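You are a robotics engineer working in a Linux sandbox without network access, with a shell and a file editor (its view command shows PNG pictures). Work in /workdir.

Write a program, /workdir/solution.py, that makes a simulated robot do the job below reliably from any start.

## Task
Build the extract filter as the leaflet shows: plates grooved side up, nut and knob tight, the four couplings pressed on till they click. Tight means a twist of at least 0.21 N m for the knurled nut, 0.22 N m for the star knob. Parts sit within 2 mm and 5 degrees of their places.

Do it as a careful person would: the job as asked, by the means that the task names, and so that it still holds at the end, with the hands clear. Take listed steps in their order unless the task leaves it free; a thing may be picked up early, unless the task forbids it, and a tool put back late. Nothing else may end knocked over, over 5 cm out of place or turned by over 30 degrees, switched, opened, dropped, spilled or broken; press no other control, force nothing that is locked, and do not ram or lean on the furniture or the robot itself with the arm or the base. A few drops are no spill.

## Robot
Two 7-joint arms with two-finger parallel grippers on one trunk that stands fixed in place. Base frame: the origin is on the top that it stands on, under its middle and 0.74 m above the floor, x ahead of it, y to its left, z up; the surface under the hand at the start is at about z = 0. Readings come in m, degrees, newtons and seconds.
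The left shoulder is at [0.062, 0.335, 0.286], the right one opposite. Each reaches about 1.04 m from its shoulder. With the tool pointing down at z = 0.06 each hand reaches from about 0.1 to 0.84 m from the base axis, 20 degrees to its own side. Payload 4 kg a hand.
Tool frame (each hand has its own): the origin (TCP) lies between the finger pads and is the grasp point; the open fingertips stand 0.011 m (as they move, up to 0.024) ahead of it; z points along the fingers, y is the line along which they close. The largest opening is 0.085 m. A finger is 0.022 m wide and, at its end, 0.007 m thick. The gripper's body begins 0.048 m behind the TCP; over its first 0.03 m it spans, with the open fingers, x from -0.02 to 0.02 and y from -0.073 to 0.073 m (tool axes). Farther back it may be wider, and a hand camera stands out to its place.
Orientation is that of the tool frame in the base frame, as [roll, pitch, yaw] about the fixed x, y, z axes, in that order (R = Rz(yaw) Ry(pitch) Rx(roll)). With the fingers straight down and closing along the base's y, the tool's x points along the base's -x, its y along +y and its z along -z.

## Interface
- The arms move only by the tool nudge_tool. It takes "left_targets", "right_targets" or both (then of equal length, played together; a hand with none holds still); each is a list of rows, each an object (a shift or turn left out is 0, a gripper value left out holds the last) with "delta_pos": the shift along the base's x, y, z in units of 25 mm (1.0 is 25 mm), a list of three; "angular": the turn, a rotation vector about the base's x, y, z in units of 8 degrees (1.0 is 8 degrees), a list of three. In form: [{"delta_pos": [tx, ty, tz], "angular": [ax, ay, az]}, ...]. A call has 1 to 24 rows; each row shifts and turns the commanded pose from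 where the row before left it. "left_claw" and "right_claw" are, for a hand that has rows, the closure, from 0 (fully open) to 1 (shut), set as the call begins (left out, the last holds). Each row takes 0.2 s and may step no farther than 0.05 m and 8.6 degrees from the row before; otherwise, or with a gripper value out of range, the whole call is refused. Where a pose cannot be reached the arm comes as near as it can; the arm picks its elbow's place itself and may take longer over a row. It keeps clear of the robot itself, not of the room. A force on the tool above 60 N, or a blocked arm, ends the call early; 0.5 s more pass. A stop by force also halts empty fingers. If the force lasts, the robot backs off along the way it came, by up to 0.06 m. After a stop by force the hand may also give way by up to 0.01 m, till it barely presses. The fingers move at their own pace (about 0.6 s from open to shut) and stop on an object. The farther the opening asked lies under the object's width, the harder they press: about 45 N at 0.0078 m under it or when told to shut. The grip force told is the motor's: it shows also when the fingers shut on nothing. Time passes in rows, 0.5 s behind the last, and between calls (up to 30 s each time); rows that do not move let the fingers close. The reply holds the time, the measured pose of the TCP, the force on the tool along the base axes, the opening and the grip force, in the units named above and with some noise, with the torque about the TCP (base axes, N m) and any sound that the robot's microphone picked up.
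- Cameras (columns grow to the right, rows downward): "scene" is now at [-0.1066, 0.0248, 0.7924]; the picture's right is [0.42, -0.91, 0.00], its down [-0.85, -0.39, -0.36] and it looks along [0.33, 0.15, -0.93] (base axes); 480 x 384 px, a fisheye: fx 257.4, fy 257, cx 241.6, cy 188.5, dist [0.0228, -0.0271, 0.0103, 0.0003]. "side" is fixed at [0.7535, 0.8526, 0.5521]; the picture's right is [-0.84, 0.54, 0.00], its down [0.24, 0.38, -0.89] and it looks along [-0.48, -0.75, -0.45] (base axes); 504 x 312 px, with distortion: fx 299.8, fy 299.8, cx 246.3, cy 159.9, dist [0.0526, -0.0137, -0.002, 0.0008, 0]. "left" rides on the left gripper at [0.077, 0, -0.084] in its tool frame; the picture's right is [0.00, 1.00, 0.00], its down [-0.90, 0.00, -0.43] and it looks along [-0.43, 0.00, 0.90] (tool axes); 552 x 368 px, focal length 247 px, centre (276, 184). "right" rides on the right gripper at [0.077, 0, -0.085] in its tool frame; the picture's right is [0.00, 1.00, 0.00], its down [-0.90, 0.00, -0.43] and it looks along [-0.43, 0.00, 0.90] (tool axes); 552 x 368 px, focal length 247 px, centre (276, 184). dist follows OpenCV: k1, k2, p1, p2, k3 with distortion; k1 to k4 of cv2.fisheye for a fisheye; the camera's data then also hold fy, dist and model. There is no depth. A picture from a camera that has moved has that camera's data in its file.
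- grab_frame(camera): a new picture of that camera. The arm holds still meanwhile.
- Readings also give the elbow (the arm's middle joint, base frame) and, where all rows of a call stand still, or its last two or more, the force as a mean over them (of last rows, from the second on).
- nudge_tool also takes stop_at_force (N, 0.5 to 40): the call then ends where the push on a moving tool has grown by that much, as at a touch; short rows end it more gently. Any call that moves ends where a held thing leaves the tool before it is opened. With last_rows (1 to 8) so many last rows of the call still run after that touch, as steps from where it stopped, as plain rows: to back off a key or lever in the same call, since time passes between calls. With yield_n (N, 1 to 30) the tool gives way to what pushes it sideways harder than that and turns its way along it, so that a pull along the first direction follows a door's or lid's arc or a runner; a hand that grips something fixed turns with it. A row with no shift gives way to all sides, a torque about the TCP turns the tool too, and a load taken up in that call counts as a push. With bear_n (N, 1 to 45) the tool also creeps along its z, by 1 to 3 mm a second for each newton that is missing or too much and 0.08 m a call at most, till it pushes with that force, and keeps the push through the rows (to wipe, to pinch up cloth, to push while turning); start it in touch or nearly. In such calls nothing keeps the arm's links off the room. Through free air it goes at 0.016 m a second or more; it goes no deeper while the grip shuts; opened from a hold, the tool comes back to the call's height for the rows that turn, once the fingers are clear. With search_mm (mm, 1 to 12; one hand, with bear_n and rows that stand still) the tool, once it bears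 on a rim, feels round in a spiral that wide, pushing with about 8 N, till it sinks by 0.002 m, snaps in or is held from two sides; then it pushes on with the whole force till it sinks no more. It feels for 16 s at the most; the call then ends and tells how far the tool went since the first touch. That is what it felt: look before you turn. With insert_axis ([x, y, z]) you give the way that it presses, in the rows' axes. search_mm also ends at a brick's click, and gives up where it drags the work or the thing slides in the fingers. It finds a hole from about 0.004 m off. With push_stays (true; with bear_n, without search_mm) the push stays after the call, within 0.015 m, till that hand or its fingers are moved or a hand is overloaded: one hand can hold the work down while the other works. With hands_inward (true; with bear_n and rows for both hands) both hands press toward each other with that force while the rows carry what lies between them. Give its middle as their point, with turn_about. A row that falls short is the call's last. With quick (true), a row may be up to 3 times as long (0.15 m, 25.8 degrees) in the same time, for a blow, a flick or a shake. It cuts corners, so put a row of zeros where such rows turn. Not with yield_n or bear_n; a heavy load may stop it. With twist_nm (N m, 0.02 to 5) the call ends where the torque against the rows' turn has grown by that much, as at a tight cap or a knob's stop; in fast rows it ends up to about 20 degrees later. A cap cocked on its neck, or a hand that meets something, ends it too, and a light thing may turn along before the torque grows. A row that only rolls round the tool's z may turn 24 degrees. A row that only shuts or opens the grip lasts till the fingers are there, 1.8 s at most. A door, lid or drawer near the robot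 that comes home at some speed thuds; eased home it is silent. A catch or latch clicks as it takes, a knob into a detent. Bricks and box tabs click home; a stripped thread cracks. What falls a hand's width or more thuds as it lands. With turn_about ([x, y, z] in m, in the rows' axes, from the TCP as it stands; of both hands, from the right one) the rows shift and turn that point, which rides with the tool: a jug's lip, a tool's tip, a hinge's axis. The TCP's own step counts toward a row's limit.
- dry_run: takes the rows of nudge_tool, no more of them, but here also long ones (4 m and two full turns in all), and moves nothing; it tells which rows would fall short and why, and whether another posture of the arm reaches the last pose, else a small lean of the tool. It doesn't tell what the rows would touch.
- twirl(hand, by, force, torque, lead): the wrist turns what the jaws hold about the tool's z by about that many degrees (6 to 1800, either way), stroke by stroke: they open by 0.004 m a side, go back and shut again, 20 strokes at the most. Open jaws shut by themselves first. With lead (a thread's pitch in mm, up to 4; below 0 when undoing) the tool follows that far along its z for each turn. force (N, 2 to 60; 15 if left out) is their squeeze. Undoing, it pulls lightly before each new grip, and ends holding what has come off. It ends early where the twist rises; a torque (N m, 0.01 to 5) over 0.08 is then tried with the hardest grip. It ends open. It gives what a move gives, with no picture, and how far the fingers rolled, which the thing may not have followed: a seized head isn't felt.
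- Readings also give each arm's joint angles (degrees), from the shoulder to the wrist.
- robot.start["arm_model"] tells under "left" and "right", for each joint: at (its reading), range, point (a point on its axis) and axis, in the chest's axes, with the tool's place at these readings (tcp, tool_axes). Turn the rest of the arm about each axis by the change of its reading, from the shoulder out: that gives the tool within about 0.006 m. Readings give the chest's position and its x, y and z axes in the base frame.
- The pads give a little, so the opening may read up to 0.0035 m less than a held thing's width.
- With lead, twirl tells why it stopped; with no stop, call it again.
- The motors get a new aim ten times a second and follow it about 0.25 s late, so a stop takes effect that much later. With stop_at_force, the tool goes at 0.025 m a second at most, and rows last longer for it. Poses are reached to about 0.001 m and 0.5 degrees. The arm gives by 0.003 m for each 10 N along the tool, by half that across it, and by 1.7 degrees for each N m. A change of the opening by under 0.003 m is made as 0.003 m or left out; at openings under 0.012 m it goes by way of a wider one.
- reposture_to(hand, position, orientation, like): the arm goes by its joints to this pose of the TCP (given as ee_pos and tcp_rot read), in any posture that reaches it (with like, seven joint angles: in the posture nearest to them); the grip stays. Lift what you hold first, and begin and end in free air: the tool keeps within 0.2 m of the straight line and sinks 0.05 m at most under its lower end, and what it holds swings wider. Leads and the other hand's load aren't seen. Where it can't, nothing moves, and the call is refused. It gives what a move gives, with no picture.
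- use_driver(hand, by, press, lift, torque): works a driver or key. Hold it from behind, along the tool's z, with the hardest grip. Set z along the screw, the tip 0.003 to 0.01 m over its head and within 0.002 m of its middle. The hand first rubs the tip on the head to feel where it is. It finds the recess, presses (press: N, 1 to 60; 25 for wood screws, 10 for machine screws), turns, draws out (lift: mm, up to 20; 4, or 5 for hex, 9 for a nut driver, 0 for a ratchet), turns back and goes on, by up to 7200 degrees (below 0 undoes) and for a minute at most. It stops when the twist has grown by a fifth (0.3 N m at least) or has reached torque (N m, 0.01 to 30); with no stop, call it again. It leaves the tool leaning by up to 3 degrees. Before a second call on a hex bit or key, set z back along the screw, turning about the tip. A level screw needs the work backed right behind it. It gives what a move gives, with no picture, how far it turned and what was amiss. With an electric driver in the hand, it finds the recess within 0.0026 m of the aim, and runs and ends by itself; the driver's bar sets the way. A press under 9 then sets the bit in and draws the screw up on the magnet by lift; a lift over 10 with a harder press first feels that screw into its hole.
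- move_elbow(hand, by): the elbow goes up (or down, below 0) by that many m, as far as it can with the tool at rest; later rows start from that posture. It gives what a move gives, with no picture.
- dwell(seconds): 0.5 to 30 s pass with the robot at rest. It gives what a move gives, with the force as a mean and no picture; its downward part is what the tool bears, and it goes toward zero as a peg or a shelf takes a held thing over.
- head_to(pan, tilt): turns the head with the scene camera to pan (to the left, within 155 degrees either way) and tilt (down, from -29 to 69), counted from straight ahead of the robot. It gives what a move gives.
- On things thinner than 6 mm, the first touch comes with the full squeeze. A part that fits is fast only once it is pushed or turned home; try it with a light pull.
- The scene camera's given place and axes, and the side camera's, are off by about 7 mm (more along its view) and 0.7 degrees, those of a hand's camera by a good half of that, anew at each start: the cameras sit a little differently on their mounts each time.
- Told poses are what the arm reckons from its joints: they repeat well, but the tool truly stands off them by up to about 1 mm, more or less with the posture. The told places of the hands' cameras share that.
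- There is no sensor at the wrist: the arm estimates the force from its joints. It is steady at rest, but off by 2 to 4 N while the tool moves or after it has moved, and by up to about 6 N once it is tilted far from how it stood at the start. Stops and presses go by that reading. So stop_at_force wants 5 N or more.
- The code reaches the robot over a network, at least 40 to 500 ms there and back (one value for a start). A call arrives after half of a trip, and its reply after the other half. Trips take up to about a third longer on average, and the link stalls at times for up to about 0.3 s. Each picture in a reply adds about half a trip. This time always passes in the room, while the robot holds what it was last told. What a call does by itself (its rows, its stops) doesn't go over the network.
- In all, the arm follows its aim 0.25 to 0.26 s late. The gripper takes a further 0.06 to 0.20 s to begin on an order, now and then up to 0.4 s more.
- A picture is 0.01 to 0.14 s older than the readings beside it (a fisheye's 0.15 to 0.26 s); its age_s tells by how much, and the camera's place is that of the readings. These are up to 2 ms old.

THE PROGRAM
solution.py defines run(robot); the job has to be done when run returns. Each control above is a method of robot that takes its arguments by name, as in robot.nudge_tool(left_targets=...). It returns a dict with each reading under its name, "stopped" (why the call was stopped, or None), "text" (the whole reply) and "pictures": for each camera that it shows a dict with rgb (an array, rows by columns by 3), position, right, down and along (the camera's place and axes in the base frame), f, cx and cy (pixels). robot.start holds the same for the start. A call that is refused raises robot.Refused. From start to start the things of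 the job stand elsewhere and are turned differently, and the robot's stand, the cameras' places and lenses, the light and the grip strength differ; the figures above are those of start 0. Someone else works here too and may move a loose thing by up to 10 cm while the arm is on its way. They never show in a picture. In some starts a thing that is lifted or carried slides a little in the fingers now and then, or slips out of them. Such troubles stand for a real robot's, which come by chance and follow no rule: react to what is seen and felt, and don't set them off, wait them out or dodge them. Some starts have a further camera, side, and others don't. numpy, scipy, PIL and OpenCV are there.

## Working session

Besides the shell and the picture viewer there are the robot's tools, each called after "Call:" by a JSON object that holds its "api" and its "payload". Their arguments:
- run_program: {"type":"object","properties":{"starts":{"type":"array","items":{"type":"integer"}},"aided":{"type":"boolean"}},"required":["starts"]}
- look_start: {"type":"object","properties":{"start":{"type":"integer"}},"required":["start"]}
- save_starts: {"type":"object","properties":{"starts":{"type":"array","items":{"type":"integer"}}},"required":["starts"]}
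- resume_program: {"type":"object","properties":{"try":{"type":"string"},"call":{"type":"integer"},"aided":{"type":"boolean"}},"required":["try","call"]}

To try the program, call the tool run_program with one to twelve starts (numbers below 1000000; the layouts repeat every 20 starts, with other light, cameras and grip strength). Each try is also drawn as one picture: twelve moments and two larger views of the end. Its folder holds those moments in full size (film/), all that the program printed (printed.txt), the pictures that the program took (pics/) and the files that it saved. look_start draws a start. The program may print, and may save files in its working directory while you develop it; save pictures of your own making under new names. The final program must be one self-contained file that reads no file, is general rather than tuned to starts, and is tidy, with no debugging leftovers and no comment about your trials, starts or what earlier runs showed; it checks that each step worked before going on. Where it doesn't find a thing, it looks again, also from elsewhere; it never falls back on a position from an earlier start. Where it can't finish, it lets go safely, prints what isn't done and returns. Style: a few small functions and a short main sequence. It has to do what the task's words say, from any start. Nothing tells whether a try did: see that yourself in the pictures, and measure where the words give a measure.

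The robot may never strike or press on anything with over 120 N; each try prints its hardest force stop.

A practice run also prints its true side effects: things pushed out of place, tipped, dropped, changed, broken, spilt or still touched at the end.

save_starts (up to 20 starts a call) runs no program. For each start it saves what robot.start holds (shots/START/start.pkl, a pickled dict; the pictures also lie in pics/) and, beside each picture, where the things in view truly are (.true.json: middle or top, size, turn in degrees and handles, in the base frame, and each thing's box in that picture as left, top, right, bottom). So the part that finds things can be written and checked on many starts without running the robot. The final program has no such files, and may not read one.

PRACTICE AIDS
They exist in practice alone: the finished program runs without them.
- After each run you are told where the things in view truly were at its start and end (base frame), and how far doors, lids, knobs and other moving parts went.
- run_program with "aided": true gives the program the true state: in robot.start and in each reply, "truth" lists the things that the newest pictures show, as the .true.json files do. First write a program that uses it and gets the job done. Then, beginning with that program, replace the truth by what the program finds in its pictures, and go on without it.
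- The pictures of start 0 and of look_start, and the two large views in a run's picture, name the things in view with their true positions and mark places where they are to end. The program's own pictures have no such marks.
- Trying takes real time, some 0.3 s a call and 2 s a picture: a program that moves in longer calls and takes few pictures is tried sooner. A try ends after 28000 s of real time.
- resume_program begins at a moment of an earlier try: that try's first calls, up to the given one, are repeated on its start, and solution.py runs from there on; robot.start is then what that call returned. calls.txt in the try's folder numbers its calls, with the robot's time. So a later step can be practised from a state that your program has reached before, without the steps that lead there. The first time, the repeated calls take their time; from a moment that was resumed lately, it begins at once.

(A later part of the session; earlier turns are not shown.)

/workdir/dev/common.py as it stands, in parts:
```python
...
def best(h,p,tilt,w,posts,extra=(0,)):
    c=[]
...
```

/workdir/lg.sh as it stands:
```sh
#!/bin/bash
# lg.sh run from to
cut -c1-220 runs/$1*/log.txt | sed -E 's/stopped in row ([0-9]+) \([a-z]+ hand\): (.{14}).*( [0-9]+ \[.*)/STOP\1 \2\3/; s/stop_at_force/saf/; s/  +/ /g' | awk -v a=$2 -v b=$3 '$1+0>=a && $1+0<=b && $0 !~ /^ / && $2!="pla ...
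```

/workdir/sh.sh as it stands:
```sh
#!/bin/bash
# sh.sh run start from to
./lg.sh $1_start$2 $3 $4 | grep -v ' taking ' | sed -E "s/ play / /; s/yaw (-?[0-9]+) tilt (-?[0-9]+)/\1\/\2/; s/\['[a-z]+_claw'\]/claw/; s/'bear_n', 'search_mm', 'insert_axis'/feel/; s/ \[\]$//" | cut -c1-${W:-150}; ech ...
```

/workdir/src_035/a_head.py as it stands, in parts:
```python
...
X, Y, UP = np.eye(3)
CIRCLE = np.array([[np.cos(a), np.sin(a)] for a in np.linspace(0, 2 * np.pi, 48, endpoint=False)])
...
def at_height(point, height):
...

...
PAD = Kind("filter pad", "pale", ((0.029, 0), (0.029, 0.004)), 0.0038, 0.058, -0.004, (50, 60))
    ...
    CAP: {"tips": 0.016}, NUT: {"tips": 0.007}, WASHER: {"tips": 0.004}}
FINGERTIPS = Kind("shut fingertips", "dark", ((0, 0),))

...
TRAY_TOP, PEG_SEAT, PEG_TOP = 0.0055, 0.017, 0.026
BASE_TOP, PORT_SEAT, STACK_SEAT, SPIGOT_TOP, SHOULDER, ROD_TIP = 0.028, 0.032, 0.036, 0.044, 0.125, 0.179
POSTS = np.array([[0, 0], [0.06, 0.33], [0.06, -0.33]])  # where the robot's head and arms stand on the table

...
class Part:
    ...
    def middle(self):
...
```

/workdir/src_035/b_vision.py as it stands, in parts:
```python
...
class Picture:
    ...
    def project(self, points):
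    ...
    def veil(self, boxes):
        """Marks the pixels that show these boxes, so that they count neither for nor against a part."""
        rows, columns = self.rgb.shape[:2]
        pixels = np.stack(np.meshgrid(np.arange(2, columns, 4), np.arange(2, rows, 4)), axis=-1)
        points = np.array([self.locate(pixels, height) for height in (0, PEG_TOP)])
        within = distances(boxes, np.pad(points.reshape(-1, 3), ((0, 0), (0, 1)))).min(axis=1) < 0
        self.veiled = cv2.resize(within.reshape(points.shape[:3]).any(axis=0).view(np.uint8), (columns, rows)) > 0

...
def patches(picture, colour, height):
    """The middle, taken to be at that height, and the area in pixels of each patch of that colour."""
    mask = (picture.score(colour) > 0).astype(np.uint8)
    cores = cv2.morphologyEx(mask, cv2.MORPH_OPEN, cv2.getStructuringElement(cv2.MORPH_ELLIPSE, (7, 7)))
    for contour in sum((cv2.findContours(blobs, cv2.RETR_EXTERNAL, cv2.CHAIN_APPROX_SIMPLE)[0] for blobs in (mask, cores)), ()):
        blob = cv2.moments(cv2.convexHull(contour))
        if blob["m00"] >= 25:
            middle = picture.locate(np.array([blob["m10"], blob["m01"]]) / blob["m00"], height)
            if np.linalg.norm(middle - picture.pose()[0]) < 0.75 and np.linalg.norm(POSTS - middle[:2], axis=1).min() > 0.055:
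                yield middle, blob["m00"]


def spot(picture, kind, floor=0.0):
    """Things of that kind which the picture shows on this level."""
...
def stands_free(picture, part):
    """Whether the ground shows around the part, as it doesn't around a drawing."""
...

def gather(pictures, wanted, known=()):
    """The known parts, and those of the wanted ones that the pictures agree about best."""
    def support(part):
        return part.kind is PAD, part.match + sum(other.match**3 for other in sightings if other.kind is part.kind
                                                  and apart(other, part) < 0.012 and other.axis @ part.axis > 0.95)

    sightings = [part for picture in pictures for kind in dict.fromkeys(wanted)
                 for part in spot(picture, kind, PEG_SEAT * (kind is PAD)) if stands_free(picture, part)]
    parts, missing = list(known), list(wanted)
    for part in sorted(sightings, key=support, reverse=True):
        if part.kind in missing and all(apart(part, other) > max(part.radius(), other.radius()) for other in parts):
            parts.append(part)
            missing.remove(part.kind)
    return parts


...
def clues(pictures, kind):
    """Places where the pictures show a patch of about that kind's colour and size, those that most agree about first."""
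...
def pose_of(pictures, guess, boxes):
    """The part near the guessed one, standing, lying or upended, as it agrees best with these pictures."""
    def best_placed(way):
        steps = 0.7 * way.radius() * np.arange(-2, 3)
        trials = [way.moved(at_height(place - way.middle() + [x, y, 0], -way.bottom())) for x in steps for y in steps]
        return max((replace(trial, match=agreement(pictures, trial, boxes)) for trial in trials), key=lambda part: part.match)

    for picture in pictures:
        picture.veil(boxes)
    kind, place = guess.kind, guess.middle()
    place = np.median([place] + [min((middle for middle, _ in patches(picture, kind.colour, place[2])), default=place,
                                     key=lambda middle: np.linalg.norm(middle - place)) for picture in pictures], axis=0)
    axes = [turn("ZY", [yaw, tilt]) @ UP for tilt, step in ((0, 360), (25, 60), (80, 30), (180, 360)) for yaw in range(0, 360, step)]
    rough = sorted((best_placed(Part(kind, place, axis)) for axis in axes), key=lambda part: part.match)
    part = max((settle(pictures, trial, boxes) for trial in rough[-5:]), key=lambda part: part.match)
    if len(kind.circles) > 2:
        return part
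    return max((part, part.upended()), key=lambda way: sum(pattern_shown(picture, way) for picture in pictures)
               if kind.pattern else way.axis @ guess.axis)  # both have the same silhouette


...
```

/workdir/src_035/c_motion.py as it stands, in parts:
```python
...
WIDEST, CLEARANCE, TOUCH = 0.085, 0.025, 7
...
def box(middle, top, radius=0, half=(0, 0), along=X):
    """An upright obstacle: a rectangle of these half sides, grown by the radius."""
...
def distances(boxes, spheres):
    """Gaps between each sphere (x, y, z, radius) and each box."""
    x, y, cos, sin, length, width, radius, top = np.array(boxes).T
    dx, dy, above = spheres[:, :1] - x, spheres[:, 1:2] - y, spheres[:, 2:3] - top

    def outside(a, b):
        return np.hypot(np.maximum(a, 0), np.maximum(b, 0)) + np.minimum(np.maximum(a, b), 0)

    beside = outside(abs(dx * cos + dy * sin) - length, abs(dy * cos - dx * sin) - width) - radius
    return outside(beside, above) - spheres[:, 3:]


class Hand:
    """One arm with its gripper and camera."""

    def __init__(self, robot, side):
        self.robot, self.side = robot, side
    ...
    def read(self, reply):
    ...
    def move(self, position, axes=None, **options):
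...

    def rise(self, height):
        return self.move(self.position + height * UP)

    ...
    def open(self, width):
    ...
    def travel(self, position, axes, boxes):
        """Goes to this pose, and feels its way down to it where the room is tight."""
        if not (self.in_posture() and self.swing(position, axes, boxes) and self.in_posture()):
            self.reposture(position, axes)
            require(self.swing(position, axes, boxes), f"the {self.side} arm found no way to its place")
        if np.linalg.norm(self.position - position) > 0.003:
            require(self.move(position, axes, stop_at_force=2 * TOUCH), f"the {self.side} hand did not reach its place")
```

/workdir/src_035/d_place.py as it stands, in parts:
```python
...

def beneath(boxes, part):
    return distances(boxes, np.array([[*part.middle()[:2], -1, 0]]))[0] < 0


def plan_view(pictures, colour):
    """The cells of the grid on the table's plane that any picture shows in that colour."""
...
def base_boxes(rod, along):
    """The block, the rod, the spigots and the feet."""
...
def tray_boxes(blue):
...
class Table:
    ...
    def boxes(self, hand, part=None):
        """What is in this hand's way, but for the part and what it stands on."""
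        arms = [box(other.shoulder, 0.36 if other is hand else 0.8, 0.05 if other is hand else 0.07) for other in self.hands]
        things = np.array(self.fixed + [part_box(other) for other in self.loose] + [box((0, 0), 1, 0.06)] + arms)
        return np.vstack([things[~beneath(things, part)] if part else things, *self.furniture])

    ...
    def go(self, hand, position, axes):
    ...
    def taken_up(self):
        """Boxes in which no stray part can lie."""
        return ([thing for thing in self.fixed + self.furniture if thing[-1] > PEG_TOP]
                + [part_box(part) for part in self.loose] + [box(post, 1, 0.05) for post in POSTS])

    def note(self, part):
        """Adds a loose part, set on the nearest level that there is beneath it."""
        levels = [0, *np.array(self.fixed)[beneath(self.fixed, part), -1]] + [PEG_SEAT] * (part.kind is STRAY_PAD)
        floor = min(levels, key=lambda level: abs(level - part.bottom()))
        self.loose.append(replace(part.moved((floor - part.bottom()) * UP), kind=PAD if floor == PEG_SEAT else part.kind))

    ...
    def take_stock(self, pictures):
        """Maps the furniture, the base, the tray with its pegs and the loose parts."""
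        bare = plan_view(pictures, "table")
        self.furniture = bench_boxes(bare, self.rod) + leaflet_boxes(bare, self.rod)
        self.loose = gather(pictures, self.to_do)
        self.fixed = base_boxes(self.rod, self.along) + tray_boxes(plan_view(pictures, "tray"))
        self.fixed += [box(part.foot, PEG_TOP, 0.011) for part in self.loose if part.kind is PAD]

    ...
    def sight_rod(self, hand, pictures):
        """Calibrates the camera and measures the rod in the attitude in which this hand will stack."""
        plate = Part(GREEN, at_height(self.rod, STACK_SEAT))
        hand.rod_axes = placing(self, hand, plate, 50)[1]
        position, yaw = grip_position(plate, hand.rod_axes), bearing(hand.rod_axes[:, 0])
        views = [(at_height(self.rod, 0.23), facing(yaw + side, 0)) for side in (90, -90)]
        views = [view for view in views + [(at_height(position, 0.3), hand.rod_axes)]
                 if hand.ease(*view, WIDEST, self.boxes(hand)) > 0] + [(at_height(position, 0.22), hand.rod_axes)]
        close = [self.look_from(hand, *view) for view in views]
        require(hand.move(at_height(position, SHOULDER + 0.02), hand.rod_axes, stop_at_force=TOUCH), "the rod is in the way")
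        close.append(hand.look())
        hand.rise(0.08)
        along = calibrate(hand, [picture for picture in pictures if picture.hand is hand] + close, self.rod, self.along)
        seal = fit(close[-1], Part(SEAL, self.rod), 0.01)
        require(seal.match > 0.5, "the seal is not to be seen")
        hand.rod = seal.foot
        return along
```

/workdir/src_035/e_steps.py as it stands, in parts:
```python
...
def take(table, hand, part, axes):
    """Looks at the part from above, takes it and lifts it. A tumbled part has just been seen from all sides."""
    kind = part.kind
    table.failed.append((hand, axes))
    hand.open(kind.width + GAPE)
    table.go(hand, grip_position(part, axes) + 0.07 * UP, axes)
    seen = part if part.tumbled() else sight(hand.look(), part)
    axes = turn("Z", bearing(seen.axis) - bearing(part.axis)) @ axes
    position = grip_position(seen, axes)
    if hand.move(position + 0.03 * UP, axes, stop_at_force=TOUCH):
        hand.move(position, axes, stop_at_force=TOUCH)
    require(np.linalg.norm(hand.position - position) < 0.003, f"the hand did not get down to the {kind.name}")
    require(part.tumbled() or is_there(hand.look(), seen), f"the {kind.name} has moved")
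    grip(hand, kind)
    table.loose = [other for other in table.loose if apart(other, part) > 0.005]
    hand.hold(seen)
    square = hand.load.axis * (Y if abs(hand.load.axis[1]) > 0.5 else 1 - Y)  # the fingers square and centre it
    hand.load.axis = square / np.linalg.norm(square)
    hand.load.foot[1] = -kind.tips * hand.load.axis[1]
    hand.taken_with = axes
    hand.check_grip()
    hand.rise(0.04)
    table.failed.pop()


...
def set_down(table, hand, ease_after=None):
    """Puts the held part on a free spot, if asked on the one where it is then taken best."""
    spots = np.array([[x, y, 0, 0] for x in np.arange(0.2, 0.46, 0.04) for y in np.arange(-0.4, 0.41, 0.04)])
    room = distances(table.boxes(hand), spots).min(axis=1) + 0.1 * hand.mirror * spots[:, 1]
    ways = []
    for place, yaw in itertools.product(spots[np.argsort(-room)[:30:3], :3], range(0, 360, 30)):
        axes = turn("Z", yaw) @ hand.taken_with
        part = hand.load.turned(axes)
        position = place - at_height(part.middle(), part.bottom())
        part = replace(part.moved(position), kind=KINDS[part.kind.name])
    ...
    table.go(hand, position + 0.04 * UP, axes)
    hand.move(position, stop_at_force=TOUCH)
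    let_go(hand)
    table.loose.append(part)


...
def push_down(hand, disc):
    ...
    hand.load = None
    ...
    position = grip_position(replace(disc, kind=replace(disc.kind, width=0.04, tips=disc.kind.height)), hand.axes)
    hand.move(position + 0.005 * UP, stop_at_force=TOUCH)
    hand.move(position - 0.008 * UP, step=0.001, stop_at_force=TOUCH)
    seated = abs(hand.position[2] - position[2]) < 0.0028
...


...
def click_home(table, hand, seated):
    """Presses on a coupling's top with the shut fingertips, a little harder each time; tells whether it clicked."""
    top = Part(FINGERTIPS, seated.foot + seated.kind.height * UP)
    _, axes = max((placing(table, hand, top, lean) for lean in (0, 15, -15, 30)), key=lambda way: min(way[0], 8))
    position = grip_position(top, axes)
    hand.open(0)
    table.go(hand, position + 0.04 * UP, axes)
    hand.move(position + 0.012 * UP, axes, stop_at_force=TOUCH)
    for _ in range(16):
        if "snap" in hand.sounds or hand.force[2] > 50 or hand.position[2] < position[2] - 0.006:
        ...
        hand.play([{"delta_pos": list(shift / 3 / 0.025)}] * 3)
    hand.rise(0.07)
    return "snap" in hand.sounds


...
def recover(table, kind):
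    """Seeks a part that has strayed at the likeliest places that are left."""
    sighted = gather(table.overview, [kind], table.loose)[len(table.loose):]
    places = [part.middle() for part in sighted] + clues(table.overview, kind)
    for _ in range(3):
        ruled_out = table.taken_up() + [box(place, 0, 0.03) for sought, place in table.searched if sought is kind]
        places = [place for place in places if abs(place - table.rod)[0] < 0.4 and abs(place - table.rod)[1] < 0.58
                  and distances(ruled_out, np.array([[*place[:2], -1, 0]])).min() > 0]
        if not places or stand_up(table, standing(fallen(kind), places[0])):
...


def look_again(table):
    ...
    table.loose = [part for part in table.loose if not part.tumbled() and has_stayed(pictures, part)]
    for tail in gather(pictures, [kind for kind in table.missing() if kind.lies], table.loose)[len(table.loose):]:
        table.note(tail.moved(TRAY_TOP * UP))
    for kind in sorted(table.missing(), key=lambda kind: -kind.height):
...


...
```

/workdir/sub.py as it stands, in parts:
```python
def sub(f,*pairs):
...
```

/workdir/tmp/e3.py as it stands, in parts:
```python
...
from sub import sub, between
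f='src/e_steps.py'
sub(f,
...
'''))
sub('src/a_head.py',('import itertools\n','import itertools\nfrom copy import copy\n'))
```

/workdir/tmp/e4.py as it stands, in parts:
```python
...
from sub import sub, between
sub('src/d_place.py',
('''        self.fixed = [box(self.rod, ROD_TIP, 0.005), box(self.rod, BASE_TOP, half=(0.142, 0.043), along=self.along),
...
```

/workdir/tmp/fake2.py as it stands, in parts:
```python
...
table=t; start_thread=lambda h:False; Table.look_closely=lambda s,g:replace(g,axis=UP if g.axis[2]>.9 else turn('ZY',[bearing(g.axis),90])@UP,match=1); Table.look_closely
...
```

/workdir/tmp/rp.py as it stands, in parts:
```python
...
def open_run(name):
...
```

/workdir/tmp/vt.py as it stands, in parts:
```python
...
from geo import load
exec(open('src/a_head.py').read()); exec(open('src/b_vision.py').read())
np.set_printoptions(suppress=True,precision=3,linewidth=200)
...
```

View /workdir/tmp/v.png

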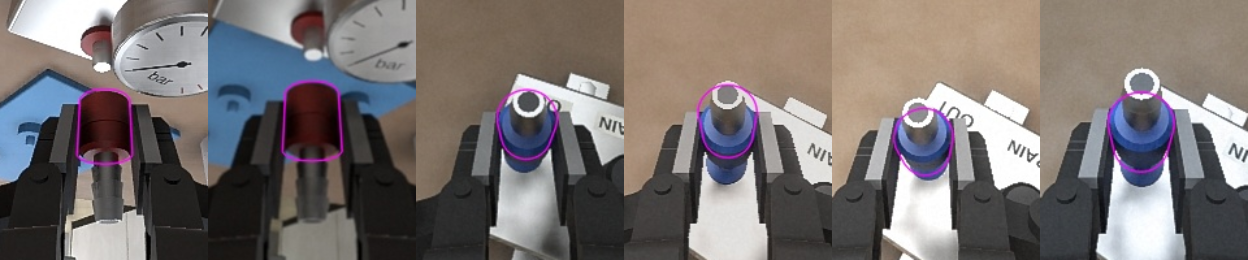

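```bash
cd /workdir; W=150 ./sh.sh 035 118 333 338 | grep -v travel; grep -a "look_closely\|GONE\|taking.*nut" runs/035_start118/log.txt | cut -c1-130;  W=150 ./sh.sh 035 118 413 418| grep -v travel;  W=150 ./sh.sh 035 118 440 445| grep -v travel; W=150 ./sh.sh 035 118 470 482| grep -v travel; echo; W=170 ./sh.sh 035 114 326 331;  W=150 ./sh.sh 035 119 207 212| grep -v travel; grep -a "60\b.*N\|above" runs/035_start120/log.txt | cut -c1-200 | head -3
```

```text
333 r 695.9 [ 0.1957 -0.4494 0.2805] -132/-8 F [1.6, 0.2, -2.0] op 0.0444 0.1 14
334 r 699.5 [ 0.1077 -0.4362 0.1749] -169/-39 F [1.5, 1.6, 0.9] op 0.0444 0.1 14
335 r 700.8 [ 0.1022 -0.4405 0.1747] -169/-40 F [2.0, 0.1, 0.0] op 0.0444 0.1 3
336 r 704.7 [ 0.1019 -0.4412 0.0972] -170/-40 F [-2.4, -0.3, -1.1] op 0.0444 0.0 2 ['saf']
337 fit sight knurled nut [ 0.0974 -0.4425 0. ] shift mm [ 1.7 -0.7 0. ] match 0.77
338 r 706.8 [ 0.1029 -0.4402 0.0833] -170/-39 F [-0.3, 0.5, -3.5] op 0.0444 0.0 STOP1 the force on t 1 ['saf']
338 !!! Setback: the hand did not get down to the knurled nut

329 taking -94.1 right knurled nut [ 0.0957 -0.4418  0.    ] yaw -140 tilt 0
329 taking 3.3 right knurled nut [ 0.0957 -0.4418  0.    ] yaw -170 tilt -40
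372 has_stayed drain cap [ 0.5249 -0.5516 -0.    ] GONE
372 look_closely drain cap [-0.0154  0.3022  0.0112] => [-0.0142  0.2997  0.0127] [ 0.2815 -0.1217  0.9518] 0.73
412 look_closely drain cap [ 0.44  -0.32   0.014] => [ 0.4366 -0.3201  0.0099] [ 0.0077 -0.0107  0.9999] 0.93
412 taking -94.1 right knurled nut [ 0.0957 -0.4418  0.    ] yaw -140 tilt 0
412 taking -1.7 right knurled nut [ 0.0957 -0.4418  0.    ] yaw -170 tilt -40
439 taking -94.1 right knurled nut [ 0.0957 -0.4418  0.    ] yaw -140 tilt 0
439 taking -6.7 right knurled nut [ 0.0957 -0.4418  0.    ] yaw -170 tilt -40
475 taking -94.1 right knurled nut [ 0.0957 -0.4418  0.    ] yaw -140 tilt 0
475 taking -11.7 right knurled nut [ 0.0957 -0.4418  0.    ] yaw -170 tilt -40
485 taking -26.8 left knurled nut [ 0.2    -0.4     0.0001] yaw -169 tilt 0
485 taking 11.1 left knurled nut [ 0.2    -0.2     0.0001] yaw -169 tilt 0
485 taking 11.1 left knurled nut [ 0.2    -0.2     0.0001] yaw -29 tilt 0
485 taking 10.2 left knurled nut [ 0.2    -0.24    0.0001] yaw -169 tilt 0
485 taking 10.2 left knurled nut [ 0.2    -0.24    0.0001] yaw -29 tilt 0
485 taking 9.4 left knurled nut [ 0.2    -0.28    0.0001] yaw -119 tilt 0
485 taking 9.4 left knurled nut [ 0.2    -0.28    0.0001] yaw -209 tilt 0
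485 taking 10.7 right knurled nut [ 0.4    -0.4     0.0001] yaw -149 tilt 0
485 taking 10.7 right knurled nut [ 0.4    -0.4     0.0001] yaw -139 tilt 0
485 taking 12.6 left knurled nut [ 0.32   -0.16    0.0001] yaw -239 tilt 0
485 taking 10.4 left knurled nut [ 0.24   -0.24    0.0001] yaw -169 tilt 0
485 taking 10.4 left knurled nut [ 0.24   -0.24    0.0001] yaw -199 tilt 0
485 taking 10.4 left knurled nut [ 0.24   -0.24    0.0001] yaw -259 tilt 0
485 taking 12.4 left knurled nut [ 0.28   -0.16    0.0001] yaw 30 tilt 0
485 taking 12.4 left knurled nut [ 0.28   -0.16    0.0001] yaw -219 tilt 0
485 taking 9.6 left knurled nut [ 0.24   -0.28    0.0001] yaw -169 tilt 0
485 taking 9.6 left knurled nut [ 0.24   -0.28    0.0001] yaw -209 tilt 0
485 taking 12.5 right knurled nut [ 0.4    -0.2     0.0001] yaw -69 tilt 0
490 taking 12.5 right knurled nut [ 0.4    -0.2     0.0001] yaw -69 tilt 0
686 look_closely drain cap [ 0.3732 -0.068   0.0112] => [ 0.3734 -0.0677  0.0111] [-0.4803 -0.877  -0.0142] 0.88
724 look_closely drain cap [ 0.28   -0.36    0.0113] => [ 0.2802 -0.3605  0.0098] [-0.0055  0.0047  1.    ] 0.91
413 r 891.9 [ 0.4607 -0.3546 0.0641] -60/14 F [0.2, -0.4, 0.3] op 0.0448 0.0 1 claw
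414 r 895.5 [ 0.189 -0.3969 0.0839] -127/-19 F [-1.6, 1.5, -0.6] op 0.0448 0.0 14
415 r 898.3 [ 0.1029 -0.4403 0.1757] -169/-39 F [0.1, 2.8, -1.5] op 0.0448 0.1 10
416 r 902.2 [ 0.1023 -0.4408 0.0974] -170/-40 F [-1.2, 1.2, 1.4] op 0.0448 0.4 2 ['saf']
417 fit sight knurled nut [ 0.0974 -0.4424 0. ] shift mm [ 1.7 -0.5 0. ] match 0.75
418 r 903.8 [ 0.103 -0.4407 0.0939] -169/-39 F [-0.7, -0.1, -0.5] op 0.0448 0.1 STOP1 the force on t 1 ['saf']
418 !!! Setback: the hand did not get down to the knurled nut

440 r 948.8 [ 0.3007 -0.1199 0.3797] -90/12 F [1.0, -0.5, -0.2] op 0.0444 0.0 1 claw
441 r 953.5 [ 0.1071 -0.4397 0.1765] -169/-39 F [1.1, 1.3, -1.0] op 0.0444 0.1 20
442 r 954.5 [ 0.1025 -0.4415 0.1743] -170/-40 F [1.4, 1.2, -0.5] op 0.0444 0.0 1
443 r 958.3 [ 0.1023 -0.4406 0.0973] -170/-40 F [-0.6, -0.3, 0.7] op 0.0444 0.0 2 ['saf']
444 fit sight knurled nut [ 0.0974 -0.4425 0. ] shift mm [ 1.7 -0.6 0. ] match 0.81
445 r 961.4 [ 0.104 -0.4408 0.0575] -169/-40 F [0.0, 1.6, -0.8] op 0.0444 0.1 STOP1 the force on t 1 ['saf']
445 !!! Setback: the hand did not get down to the knurled nut

470 r 1012.6 [ 0.4595 -0.1996 0.3793] -90/11 F [-0.7, 0.7, -1.7] op 0.0851 0.0 13
472 r 1015.6 [ 0.2601 -0.2006 0.3807] -89/11 F [1.9, 0.3, -0.7] op 0.0851 0.1 9
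474 r 1019.6 [ 0.3595 -0.0196 0.3798] -90/11 F [-1.4, -2.0, -1.3] op 0.0851 0.0 14
475 gather 
476 r 1022.2 [ 0.3597 -0.0198 0.3803] -90/11 F [-1.4, -2.0, -1.4] op 0.0444 0.0 1 claw
477 r 1027.5 [ 0.128 -0.4407 0.1747] -166/-37 F [0.3, 1.2, 0.2] op 0.0444 0.1 22
478 r 1028.6 [ 0.1028 -0.4402 0.1749] -170/-40 F [-1.3, -0.5, 1.4] op 0.0444 0.0 2
479 r 1032.5 [ 0.1021 -0.4406 0.0971] -169/-40 F [0.5, 0.2, 0.0] op 0.0444 0.4 2 ['saf']
480 fit sight knurled nut [ 0.0973 -0.4426 0. ] shift mm [ 1.5 -0.7 0. ] match 0.79
481 r 1035.3 [ 0.104 -0.4411 0.0573] -169/-39 F [-0.6, 0.6, 0.8] op 0.0444 0.3 1 ['saf']
482 r 1037.2 [ 0.1036 -0.4414 0.0272] -170/-39 F [0.1, -0.9, 0.1] op 0.0444 0.0 1 ['saf']


326 r 616.6 [ 0.3401 -0.5598 0.4005] -90/11 F [-0.2, 0.4, 0.9] op 0.0444 0.0 1 claw
327 l 620.9 [0.314 0.4277 0.3624] 73/18 F [-0.8, 0.7, 0.5] op 0.0708 0.1 18
328 l 622.7 [0.3394 0.5605 0.3992] 89/11 F [-0.3, 0.6, 1.1] op 0.0708 0.0 6
328 travel [-28. 12.7 24.7 77.1 -12.6 100.6 141.4] [-46. 13. 0. 76. -8. 100. 136.]
329 r 626.2 [ 0.1496 -0.4361 0.2491] -133/-16 F [-1.9, 0.3, 1.6] op 0.0444 0.0 14
330 r 629.4 [ 0.2365 -0.5647 0.1859] -150/-30 F [-1.9, -0.9, 0.4] op 0.0444 0.0 13
331 r 632.3 [ 0.2362 -0.5627 0.1396] -150/-29 F [-1.3, -0.9, 1.1] op 0.0444 0.0 STOP2 the force on t 2 ['saf']
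331 !!! Setback: the right hand did not reach its place

207 r 422.2 [ 0.2026 -0.3234 0.1717] -210/-5 F [1.2, -0.2, 0.5] op 0.0704 0.1 14
208 r 425.6 [ 0.3969 -0.3785 0.1377] 86/48 F [1.5, -2.0, 1.2] op 0.0704 0.1 14
209 r 428.0 [ 0.4425 -0.3913 0.0931] 80/50 F [0.8, -1.7, 0.1] op 0.0704 0.0 9
210 fit sight orange plate [ 0.4428 -0.3987 0. ] shift mm [0.8 0.7 0. ] match 1.00
211 r 430.4 [ 0.4453 -0.3885 0.0551] 79/49 F [1.3, -2.3, 1.4] op 0.0704 0.1 1 ['saf']
212 r 431.5 [ 0.4472 -0.3871 0.051 ] 79/48 F [1.0, -1.6, 1.7] op 0.0704 0.1 STOP1 the arm was bl 1 ['saf']
212 !!! Setback: the hand did not get down to the orange plate
```

```bash
cd /workdir; W=170 ./sh.sh 035 120 0 999 | grep "STOP\|stopped" | grep -v "saf\|sank\|twirl" | cut -c1-170; n=$(grep -a "fit line_up blue tail" runs/035_start120/log.txt | cut -d' ' -f1); W=130 ./sh.sh 035 120 $((n+7)) $((n+24)) | grep -v travel; python3 tmp/st1.py '035' 'gauge' 'drain cap'; n=$(grep -a "fit line_up red tail" runs/035_start121/log.txt | cut -d' ' -f1); W=130 ./sh.sh 035 121 $((n+8)) $((n+26)) | grep -v travel
```

```text
622 r 1689.0 [ 0.2914 -0.0134 0.1041] -190/0 F [-0.4, 0.7, -0.5] op 0.0 42.8 STOP3 the force on t 3
609 r 1666.9 [ 0.2132 -0.0684 0.1312] -68/8 F [-1.9, -0.3, -0.2] op 0.0 42.0 14
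610 r 1672.0 [ 0.2727 -0.0318 0.1426] -175/-4 F [-1.7, 0.6, 0.7] op 0.0 42.8 22
611 r 1673.9 [ 0.2905 -0.0146 0.1446] -189/0 F [-0.9, 1.5, -0.3] op 0.0 42.8 6
612 r 1675.8 [ 0.2907 -0.0142 0.1159] -190/0 F [-0.9, 0.5, 1.6] op 0.0 41.9 1 ['saf']
613 r 1677.1 [ 0.2912 -0.0136 0.1137] -190/0 F [-1.4, 0.3, 0.9] op 0.0 42.7 3
614 r 1678.4 [ 0.2922 -0.0136 0.1129] -190/0 F [-1.2, -0.5, 6.7] op 0.0 42.2 3
615 r 1679.7 [ 0.2919 -0.0137 0.1123] -190/0 F [-0.8, -0.4, 11.8] op 0.0 42.0 3
616 r 1681.0 [ 0.2912 -0.0136 0.11 ] -190/0 F [1.2, 0.2, 11.3] op 0.0 42.3 3
617 r 1682.2 [ 0.2919 -0.0127 0.1094] -190/0 F [-0.1, 1.4, 15.2] op 0.0 42.9 3
618 r 1683.5 [ 0.2921 -0.0123 0.1089] -190/0 F [-1.0, 1.3, 22.3] op 0.0 42.1 3
619 r 1684.8 [ 0.2922 -0.0128 0.1082] -190/0 F [-0.6, 0.8, 25.4] op 0.0 42.4 3
620 r 1686.1 [ 0.292 -0.0124 0.1081] -190/0 F [-0.6, -0.6, 33.1] op 0.0 42.4 3
621 r 1687.3 [ 0.2919 -0.0121 0.1079] -190/0 F [-0.8, -1.3, 39.5] op 0.0 42.5 3
622 r 1689.0 [ 0.2914 -0.0134 0.1041] -190/0 F [-0.4, 0.7, -0.5] op 0.0 42.8 STOP3 the force on t 3
623 r 1690.0 [ 0.2919 -0.0143 0.1743] -190/0 F [1.1, 0.6, -2.5] op 0.0 0.0 2
624 l 1691.1 [0.3403 0.5591 0.3994] 89/11 F [-0.4, -0.2, 0.3] op 0.0464 0.1 1 claw
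625 l 1692.4 [0.3403 0.5591 0.3994] 89/11 F [-0.5, -0.2, 0.2] op 0.0852 0.1 1 claw
626 r 1693.5 [ 0.2915 -0.0143 0.1738] -190/0 F [0.8, 0.9, -2.5] op 0.012 0.1 1 claw

gauge
035:112 t14  (-0.1 0.1 47.3) *(0.5 -0.2 44.6) feel6s(-3.0 0.5 33.7) snap@ 22.3
035:113 t30  (-0.0 0.1 47.6) (-1.2 -0.7 35.9) snap@ 16.9
035:114 t15  (-0.3 -0.6 46.7) (-0.4 0.5 36.0) snap@ 32.3
035:115 t14  (0.3 -0.2 46.3) (0.3 -0.2 36.7) snap@ 27.9
035:116 t15  (-0.8 0.0 46.1) (-0.1 0.1 36.3) snap@ 32.3
035:117 t15  (-0.0 0.2 47.1) (0.3 -0.2 36.0) snap@ 34.2
035:118 t14  (0.6 -0.6 47.1) *(0.7 -0.3 44.7) feel3s(-1.1 0.7 33.5) snap@ 33.8
035:119 t14  (-0.8 -0.3 46.8) (-0.8 0.2 36.2) snap@ 17.7
035:120 t-14  (0.3 0.3 46.7) (-1.0 -0.2 35.9) snap@ 24.7
035:121 t15  (-0.4 0.7 47.0) (-0.8 -0.3 36.0) snap@ 25.6
035:122 t15  (-0.2 -0.3 46.5) (1.1 0.7 36.9) snap@ 26.7
035:123 t30  (-0.2 -0.2 47.3) (-0.3 -0.2 35.4) snap@ 32.5
drain cap
035:112 t14  (0.3 0.2 47.7) (0.1 -0.0 36.3) snap@ 21.4
035:113 t14  (0.0 -0.4 46.7) (0.3 -0.1 36.6) snap@ 25.9
035:115 t-14  (-0.0 -0.2 46.7) (-0.6 -1.7 36.4) snap@ 20.2
035:116 t-15  (-0.4 0.6 46.8) (0.1 0.1 35.9) snap@ 16.3
035:117 t15  (0.1 -0.4 47.6) (0.3 0.8 36.4) snap@ 24.8
035:118 t15  (0.2 -0.1 46.9) (-0.1 0.6 36.6) snap@ 27.9
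035:119 t14  (0.5 0.5 47.3) (-0.1 0.2 35.8) snap@ 18.7
035:120 t29  (-0.2 -0.6 47.6) (-0.4 0.1 35.9) snap@ 25.5
035:121 t15  (-0.3 0.4 47.5) (-0.1 0.1 35.9) snap@ 22.9
035:122 t15  (0.6 -0.2 48.1) (0.4 -0.0 35.7) snap@ 29.2
035:123 t15  (-0.3 0.2 46.7) (-0.0 -0.3 36.8) snap@ 15.3
636 l 1598.2 [0.2895 0.1344 0.1447] -89/0 F [-0.7, 1.1, 1.8] op 0.0 38.9 8
637 l 1599.9 [0.2885 0.1343 0.1162] -89/0 F [-1.3, 1.6, 0.8] op 0.0 39.0 1 ['saf']
638 l 1601.1 [0.2889 0.1344 0.1132] -89/0 F [0.4, 2.1, 1.1] op 0.0 38.5 3
639 l 1602.3 [0.2898 0.134 0.1123] -89/0 F [-0.6, 1.3, 3.8] op 0.0 44.0 3
640 l 1603.5 [0.2898 0.1336 0.1112] -90/0 F [-1.6, 1.0, 7.8] op 0.0 44.1 3
641 l 1604.7 [0.2897 0.1334 0.1102] -90/0 F [-1.1, 1.5, 13.4] op 0.0 44.1 3
642 l 1605.9 [0.2903 0.1337 0.1097] -90/0 F [-2.7, 2.0, 21.0] op 0.0 43.5 3
643 l 1607.1 [0.2901 0.1337 0.1096] -90/0 F [-2.3, 2.4, 26.3] op 0.0 44.4 3
644 l 1608.3 [0.2911 0.1337 0.1086] -90/0 F [-2.4, 2.7, 32.7] op 0.0 44.0 3
645 l 1609.5 [0.291 0.1334 0.1085] -90/0 F [-1.4, 4.3, 38.0] op 0.0 44.4 3
646 l 1610.7 [0.2903 0.134 0.1065] -90/0 F [-1.3, 4.6, 43.0] op 0.0 44.5 3
647 l 1611.9 [0.2904 0.1341 0.1063] -90/0 F [-1.4, 5.6, 50.2] op 0.0 43.4 3
648 l 1612.9 [0.2858 0.1364 0.1564] -90/0 F [1.3, 1.3, -1.1] op 0.0 38.7 2
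649 l 1613.8 [0.2861 0.1362 0.1562] -90/0 F [1.1, 1.5, -1.6] op 0.0 38.2 1 claw
650 l 1615.4 [0.2894 0.1344 0.1444] -90/0 F [-0.2, 1.8, 1.2] op 0.0 38.4 5
651 l 1617.1 [0.2895 0.1342 0.1162] -89/0 F [-1.1, 0.9, 0.8] op 0.0 38.9 1 ['saf']
652 l 1618.3 [0.2896 0.1339 0.1136] -89/0 F [-1.0, -0.5, 1.9] op 0.0 38.9 3
653 l 1619.5 [0.2895 0.1341 0.1102] -89/0 F [0.3, 0.5, 0.2] op 0.0 38.6 3
654 l 1620.7 [0.2899 0.1339 0.1078] -89/0 F [-0.5, 1.2, -0.6] op 0.0 39.3 3
```

```bash
cd /workdir; cat > tmp/st2.py <<'E'
import glob,re,sys,numpy as np,collections
f=lambda s:np.array(s.split(),float); R=collections.defaultdict(list)
for d in sorted(glob.glob('runs/03[15]_start*')):
    log=open(d+'/log.txt').read()
    for m in re.finditer(r'tilt (\S+) F[^\n]*\n(?:[^\n]*travel[^\n]*\n)?(\d+) fit line_up (.*?) \[.*?\] shift mm \[(.*?)\] match (\S+)',log):
        k=m[3].split()[-1]; k+= ('+' if int(m[1])>0 else '-') if k=='tail' else ''
        R[k].append((float(m[5]),np.linalg.norm(f(m[4])[:2]),f(m[4])[2],d[14:],m[2]))
for k,v in R.items():
    a=np.array([x[:2] for x in v]); print(k,len(v),'match pct',np.percentile(a[:,0],[0,10,50,90]).round(2),'shift',np.percentile(a[:,1],[50,90]).round(1),'big:',[(x[3],x[4],x[0],round(float(x[1]),1),float(x[2])) for x in v if x[1]>1.9 or abs(x[2])>1.9])
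E
python3 tmp/st2.py
```

```text
plate 120 match pct [0.   0.73 0.83 0.92] shift [1.1 1.9] big: [('100', '79', 0.81, 2.5, 0.4), ('100', '235', 0.9, 3.5, 0.6), ('103', '81', 0.73, 2.2, 0.4), ('106', '119', 0.88, 1.9, 0.2), ('108', '135', 0.83, 1.9, 0.3), ('108', '193', 0.83, 1.9, 0.3), ('111', '160', 0.71, 2.0, 0.2), ('113', '123', 0.85, 4.0, 0.7), ('114', '275', 0.88, 2.2, 0.4), ('115', '264', 0.94, 3.0, 0.5), ('120', '80', 0.81, 2.0, 0.3), ('121', '221', 0.81, 2.6, 0.4), ('123', '80', 0.65, 4.3, 0.8)]
pad 120 match pct [0.46 0.52 0.58 0.67] shift [0.9 1.6] big: [('104', '96', 0.56, 2.1, -0.3), ('105', '190', 0.65, 2.9, -0.5), ('114', '145', 0.56, 3.0, -0.6), ('116', '268', 0.56, 2.1, 0.2)]
disc 24 match pct [0.54 0.56 0.6  0.69] shift [0.9 1.3] big: []
nut 24 match pct [0.29 0.3  0.43 0.75] shift [1.  1.7] big: [('113', '452', 0.6, 2.0, -1.4), ('114', '388', 0.4, 2.5, 1.7)]
bell 24 match pct [0.62 0.66 0.71 0.75] shift [0.6 1.1] big: []
washer 24 match pct [0.62 0.65 0.74 0.91] shift [0.7 1.6] big: [('113', '507', 0.98, 2.1, -0.3)]
knob 27 match pct [0.19 0.25 0.31 0.44] shift [0.9 2.4] big: [('102', '449', 0.33, 2.3, 0.2), ('103', '472', 0.25, 2.1, -1.4), ('106', '523', 0.31, 2.8, 0.5), ('106', '577', 0.31, 2.7, -1.7), ('114', '466', 0.25, 3.4, -0.1)]
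gauge 23 match pct [0.19 0.28 0.56 0.7 ] shift [1.1 2.2] big: [('103', '493', 0.21, 2.2, 0.2), ('110', '439', 0.71, 2.1, -0.1), ('112', '502', 0.65, 2.7, -0.6), ('118', '606', 0.56, 2.4, -0.1)]
cap 23 match pct [0.21 0.5  0.54 0.61] shift [0.9 1.3] big: []
tail- 17 match pct [0.58 0.75 0.94 0.99] shift [0.6 0.9] big: []
tail+ 31 match pct [0.35 0.4  0.5  0.58] shift [1.1 1.5] big: [('118', '809', 0.44, 4.3, 1.4)]
```

```bash
cd /workdir; export OMP_NUM_THREADS=1; cat > tmp/d2.py <<'E'
exec(open('tmp/rp.py').read())
P,log=open_run('035_start114'); ims=[]
for k,c in ((608,(0,0)),(593,(0,0)),(591,(0,0)),(588,(.06,.33))):
    p=P[k]; u=p.project(np.array([*c,.03])); s=4
    M=np.array([[s,0,160-s*u[0]],[0,s,170-s*u[1]]]); im=cv2.warpAffine(p.rgb[:,:,::-1],M,(320,340),flags=cv2.INTER_CUBIC)
    for h,col in ((0,(255,0,255)),(.07,(0,255,255))):
        q=p.project(np.c_[c+.046*CIRCLE,np.full(48,h)]); cv2.polylines(im,[((q*s+M[:,2])*16).astype('i4')],True,col,1,cv2.LINE_AA,4)
    ims.append(im)
cv2.imwrite('tmp/v.png',np.hstack(ims))
E
python3 tmp/d2.py
```

```text
(no output)
```

View /workdir/tmp/v.png

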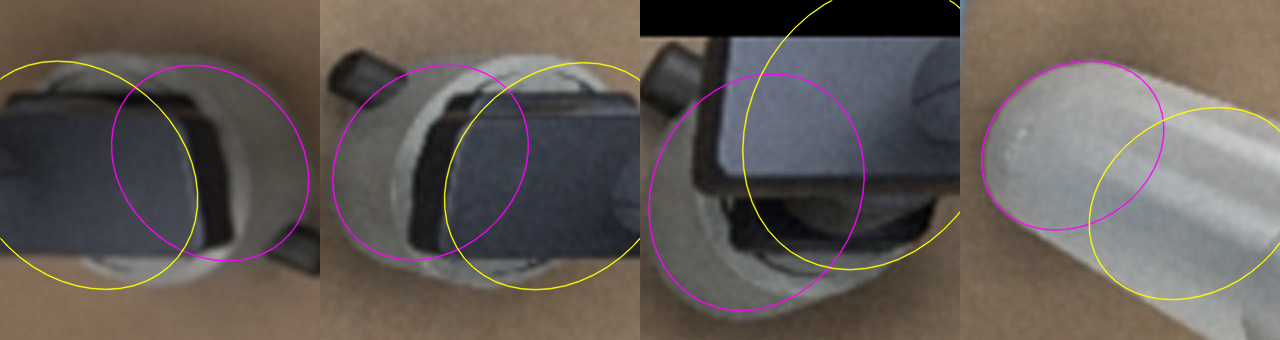

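```bash
cd /workdir; cat sub.py; cat > tmp/e1.py <<'E'
import sys; sys.path.insert(0,'.')
from sub import *
sub('src/a_head.py','''POSTS = np.array([[0, 0], [0.06, 0.33], [0.06, -0.33]])  # where the robot's head and arms stand on the table''',
'''POSTS = {(0, 0): 0.053, (0.06, 0.33): 0.048, (0.06, -0.33): 0.048}  # places and radii of the robot's head and arms''')
sub('src/a_head.py','"shut fingertips"','"fingertips"')
sub('src/b_vision.py','for height in (0, PEG_TOP)])','for height in (0, 0.025, 0.05)])')
sub('src/b_vision.py','''    for contour in sum((cv2.findContours(blobs, cv2.RETR_EXTERNAL, cv2.CHAIN_APPROX_SIMPLE)[0] for blobs in (mask, cores)), ()):
        blob''','''    masks = [mask, cores] + ([cores & ~picture.veiled] if np.any(picture.veiled) else [])
    for contour in sum((cv2.findContours(blobs, cv2.RETR_EXTERNAL, cv2.CHAIN_APPROX_SIMPLE)[0] for blobs in masks), ()):
        blob''')
sub('src/b_vision.py',' < 0.75 and np.linalg.norm(POSTS - middle[:2], axis=1).min() > 0.055:',' < 0.75:')
sub('src/b_vision.py','''def gather(pictures, wanted, known=()):
    """The known parts, and those of the wanted ones that the pictures agree about best."""''','''def gather(pictures, wanted, boxes):
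    """Those of the wanted parts, outside the boxes, that the pictures agree about best."""''')
sub('src/b_vision.py','''                 for part in spot(picture, kind, PEG_SEAT * (kind is PAD)) if stands_free(picture, part)]
    parts, missing = list(known), list(wanted)''','''                 for part in spot(picture, kind, PEG_SEAT * (kind is PAD))
                 if stands_free(picture, part) and not beneath(boxes, part.middle()).any()]
    parts, missing = [], list(wanted)''')
sub('src/c_motion.py','''    def rise(self, height):''','''    def approach(self, position, axes=None, force=TOUCH, step=0.045):
        """Moves there or till it touches; the arm's own friction can feel like a touch, but not twice at one place."""
        stop = np.inf
        for _ in range(5):
            if self.move(position, axes, step=step, stop_at_force=force):
                return True
            if np.linalg.norm(self.position - stop) < 0.002:
                break
            stop = self.position
        return False

    def rise(self, height):''')
sub('src/c_motion.py','self.move(position, axes, stop_at_force=2 * TOUCH)','self.approach(position, axes, 2 * TOUCH)')
sub('src/c_motion.py','''    return outside(beside, above) - spheres[:, 3:]
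''','''    return outside(beside, above) - spheres[:, 3:]


def beneath(boxes, place):
    """Which of the boxes cover this place."""
    return distances(boxes, np.array([[*place[:2], -1, 0]]))[0] < 0
''')
sub('src/d_place.py','''def beneath(boxes, part):
    return distances(boxes, np.array([[*part.middle()[:2], -1, 0]]))[0] < 0


''','')
sub('src/d_place.py','[box((0, 0), 1, 0.06)] + arms)','[box((0, 0), 1, POSTS[0, 0])] + arms)')
sub('src/d_place.py','beneath(things, part)]','beneath(things, part.middle())]')
sub('src/d_place.py','beneath(self.fixed, part),','beneath(self.fixed, part.middle()),')
sub('src/d_place.py','[box(post, 1, 0.05) for post in POSTS]','[box(place, 1, radius) for place, radius in POSTS.items()]')
sub('src/d_place.py','''        self.loose = gather(pictures, self.to_do)
        self.fixed = base_boxes(self.rod, self.along) + tray_boxes(plan_view(pictures, "tray"))
''','''        self.fixed, self.loose = base_boxes(self.rod, self.along) + tray_boxes(plan_view(pictures, "tray")), []
        self.loose = gather(pictures, self.to_do, self.taken_up())
''')
sub('src/d_place.py','hand.move(at_height(position, SHOULDER + 0.02), hand.rod_axes, stop_at_force=TOUCH)','hand.approach(at_height(position, SHOULDER + 0.02), hand.rod_axes)')
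E5='src/e_steps.py'
sub(E5,'''    if hand.move(position + 0.03 * UP, axes, stop_at_force=TOUCH):
        hand.move(position, axes, stop_at_force=TOUCH)''','''    if hand.approach(position + 0.03 * UP, axes):
        hand.approach(position, axes)''')
sub(E5,'''    hand.move(position, stop_at_force=TOUCH)
    let_go''','''    hand.approach(position)
    let_go''')
sub(E5,'''    hand.move(position + 0.005 * UP, stop_at_force=TOUCH)
    hand.move(position - 0.008 * UP, step=0.001, stop_at_force=TOUCH)''','''    hand.approach(position + 0.005 * UP)
    hand.approach(position - 0.008 * UP, step=0.001)''')
sub(E5,'''    """Presses on a coupling's top with the shut fingertips, a little harder each time; tells whether it clicked."""
    top = Part(FINGERTIPS, seated.foot + seated.kind.height * UP)
''','''    """Presses on a coupling with the fingertips, a little harder each time; tells whether it clicked.

    A tail is pressed on its shoulder, astride the barb, so that the press also sets it straight.
    """
    gap, height = (0.0135, 0.024) if seated.kind.lies else (0, seated.kind.height)
    top = Part(replace(FINGERTIPS, width=2 * gap), seated.foot + height * UP)
''')
sub(E5,'''    hand.open(0)
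    table.go(hand, position + 0.04 * UP, axes)
    hand.move(position + 0.012 * UP, axes, stop_at_force=TOUCH)
    for _ in range(16):''','''    hand.open(3 * gap)
    table.go(hand, position + 0.04 * UP, axes)
    hand.approach(position + 0.014 * UP, axes)
    hand.open(gap)
    for _ in range(20):''')
sub(E5,'''    hand.rise(0.07)
    return "snap"''','''    hand.open(2 * gap)
    hand.rise(0.08)
    return "snap"''')
sub(E5,'''    sighted = gather(table.overview, [kind], table.loose)[len(table.loose):]
    places = [part.middle() for part in sighted] + clues(table.overview, kind)
''','''    places = [part.middle() for part in gather(table.overview, [kind], table.taken_up())] + clues(table.overview, kind)
''')
sub(E5,'''                  and distances(ruled_out, np.array([[*place[:2], -1, 0]])).min() > 0]''','''                  and not beneath(ruled_out, place).any()]''')
sub(E5,'''    for tail in gather(pictures, [kind for kind in table.missing() if kind.lies], table.loose)[len(table.loose):]:
''','''    for picture in pictures:
        picture.veil(table.taken_up())
    for tail in gather(pictures, [kind for kind in table.missing() if kind.lies], table.taken_up()):
''')
E
python3 tmp/e1.py; cat tmp/t3.py; grep -n "gather\|POSTS" tmp/fake.py tmp/fake2.py dev/log.py | cut -c1-200
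```

```text
def sub(f,*pairs):
    s=open(f).read()
    for a,b in pairs:
        assert s.count(a)==1,(f,a,s.count(a)); s=s.replace(a,b)
    open(f,'w').write(s)
def between(f,a,b,new):
    s=open(f).read(); i=s.index(a); j=s.index(b,i+1) if b else len(s); open(f,'w').write(s[:i]+new+s[j:])
exec(open('tmp/pl.py').read().split("if __name__")[0])
import json
N={GREEN:'outlet plate',ORANGE:'inlet plate',PAD:'filter pad',DISC:'pressure disc',NUT:'knurled nut',BELL:'filter bell',WASHER:'sealing washer',KNOB:'star knob',GAUGE:'pressure gauge',RED_TAIL:'inlet tail'}
for st in list(range(10))+list(range(30,40)):
    PP,log=open_run('%s_start%d'%('021' if st<20 else '022',st)); P=[PP[k] for k in sorted(PP)[:6]]
    g=gather(P,KIT*2); s=''
    for k in list(dict.fromkeys(KIT))+[STRAY_PAD]:
        L=[p for p in g if p.kind is k]; n=KIT.count(k)
        if len(L)!=n: s+=' %s:'%k.name+','.join('%.2f%s'%(p.match,'' if i<n else p.foot[:2].round(2)) for i,p in enumerate(L[max(0,n-1):],max(0,n-1)))
    if s: print(st,s)
dev/log.py:30:_wrap(_G, 'gather', lambda r, *a: ['\n   %s %s %d %.2f' % (p.kind.name, p.foot, bearing(p.axis), p.match) for p in r])Traceback (most recent call last):
  File "/workdir/tmp/e1.py", line 3, in <module>
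    sub('src/a_head.py','''POSTS = np.array([[0, 0], [0.06, 0.33], [0.06, -0.33]])  # where the robot's head and arms stand on the table''',
    ~~~^^^^^^^^^^^^^^^^^^^^^^^^^^^^^^^^^^^^^^^^^^^^^^^^^^^^^^^^^^^^^^^^^^^^^^^^^^^^^^^^^^^^^^^^^^^^^^^^^^^^^^^^^^^^^^^^^^^^^^^^^^^^^^^^^^^^^
    '''POSTS = {(0, 0): 0.053, (0.06, 0.33): 0.048, (0.06, -0.33): 0.048}  # places and radii of the robot's head and arms''')
    ^^^^^^^^^^^^^^^^^^^^^^^^^^^^^^^^^^^^^^^^^^^^^^^^^^^^^^^^^^^^^^^^^^^^^^^^^^^^^^^^^^^^^^^^^^^^^^^^^^^^^^^^^^^^^^^^^^^^^^^^^^
  File "/workdir/sub.py", line 3, in sub
    for a,b in pairs:
        ^^^
ValueError: too many values to unpack (expected 2)
```

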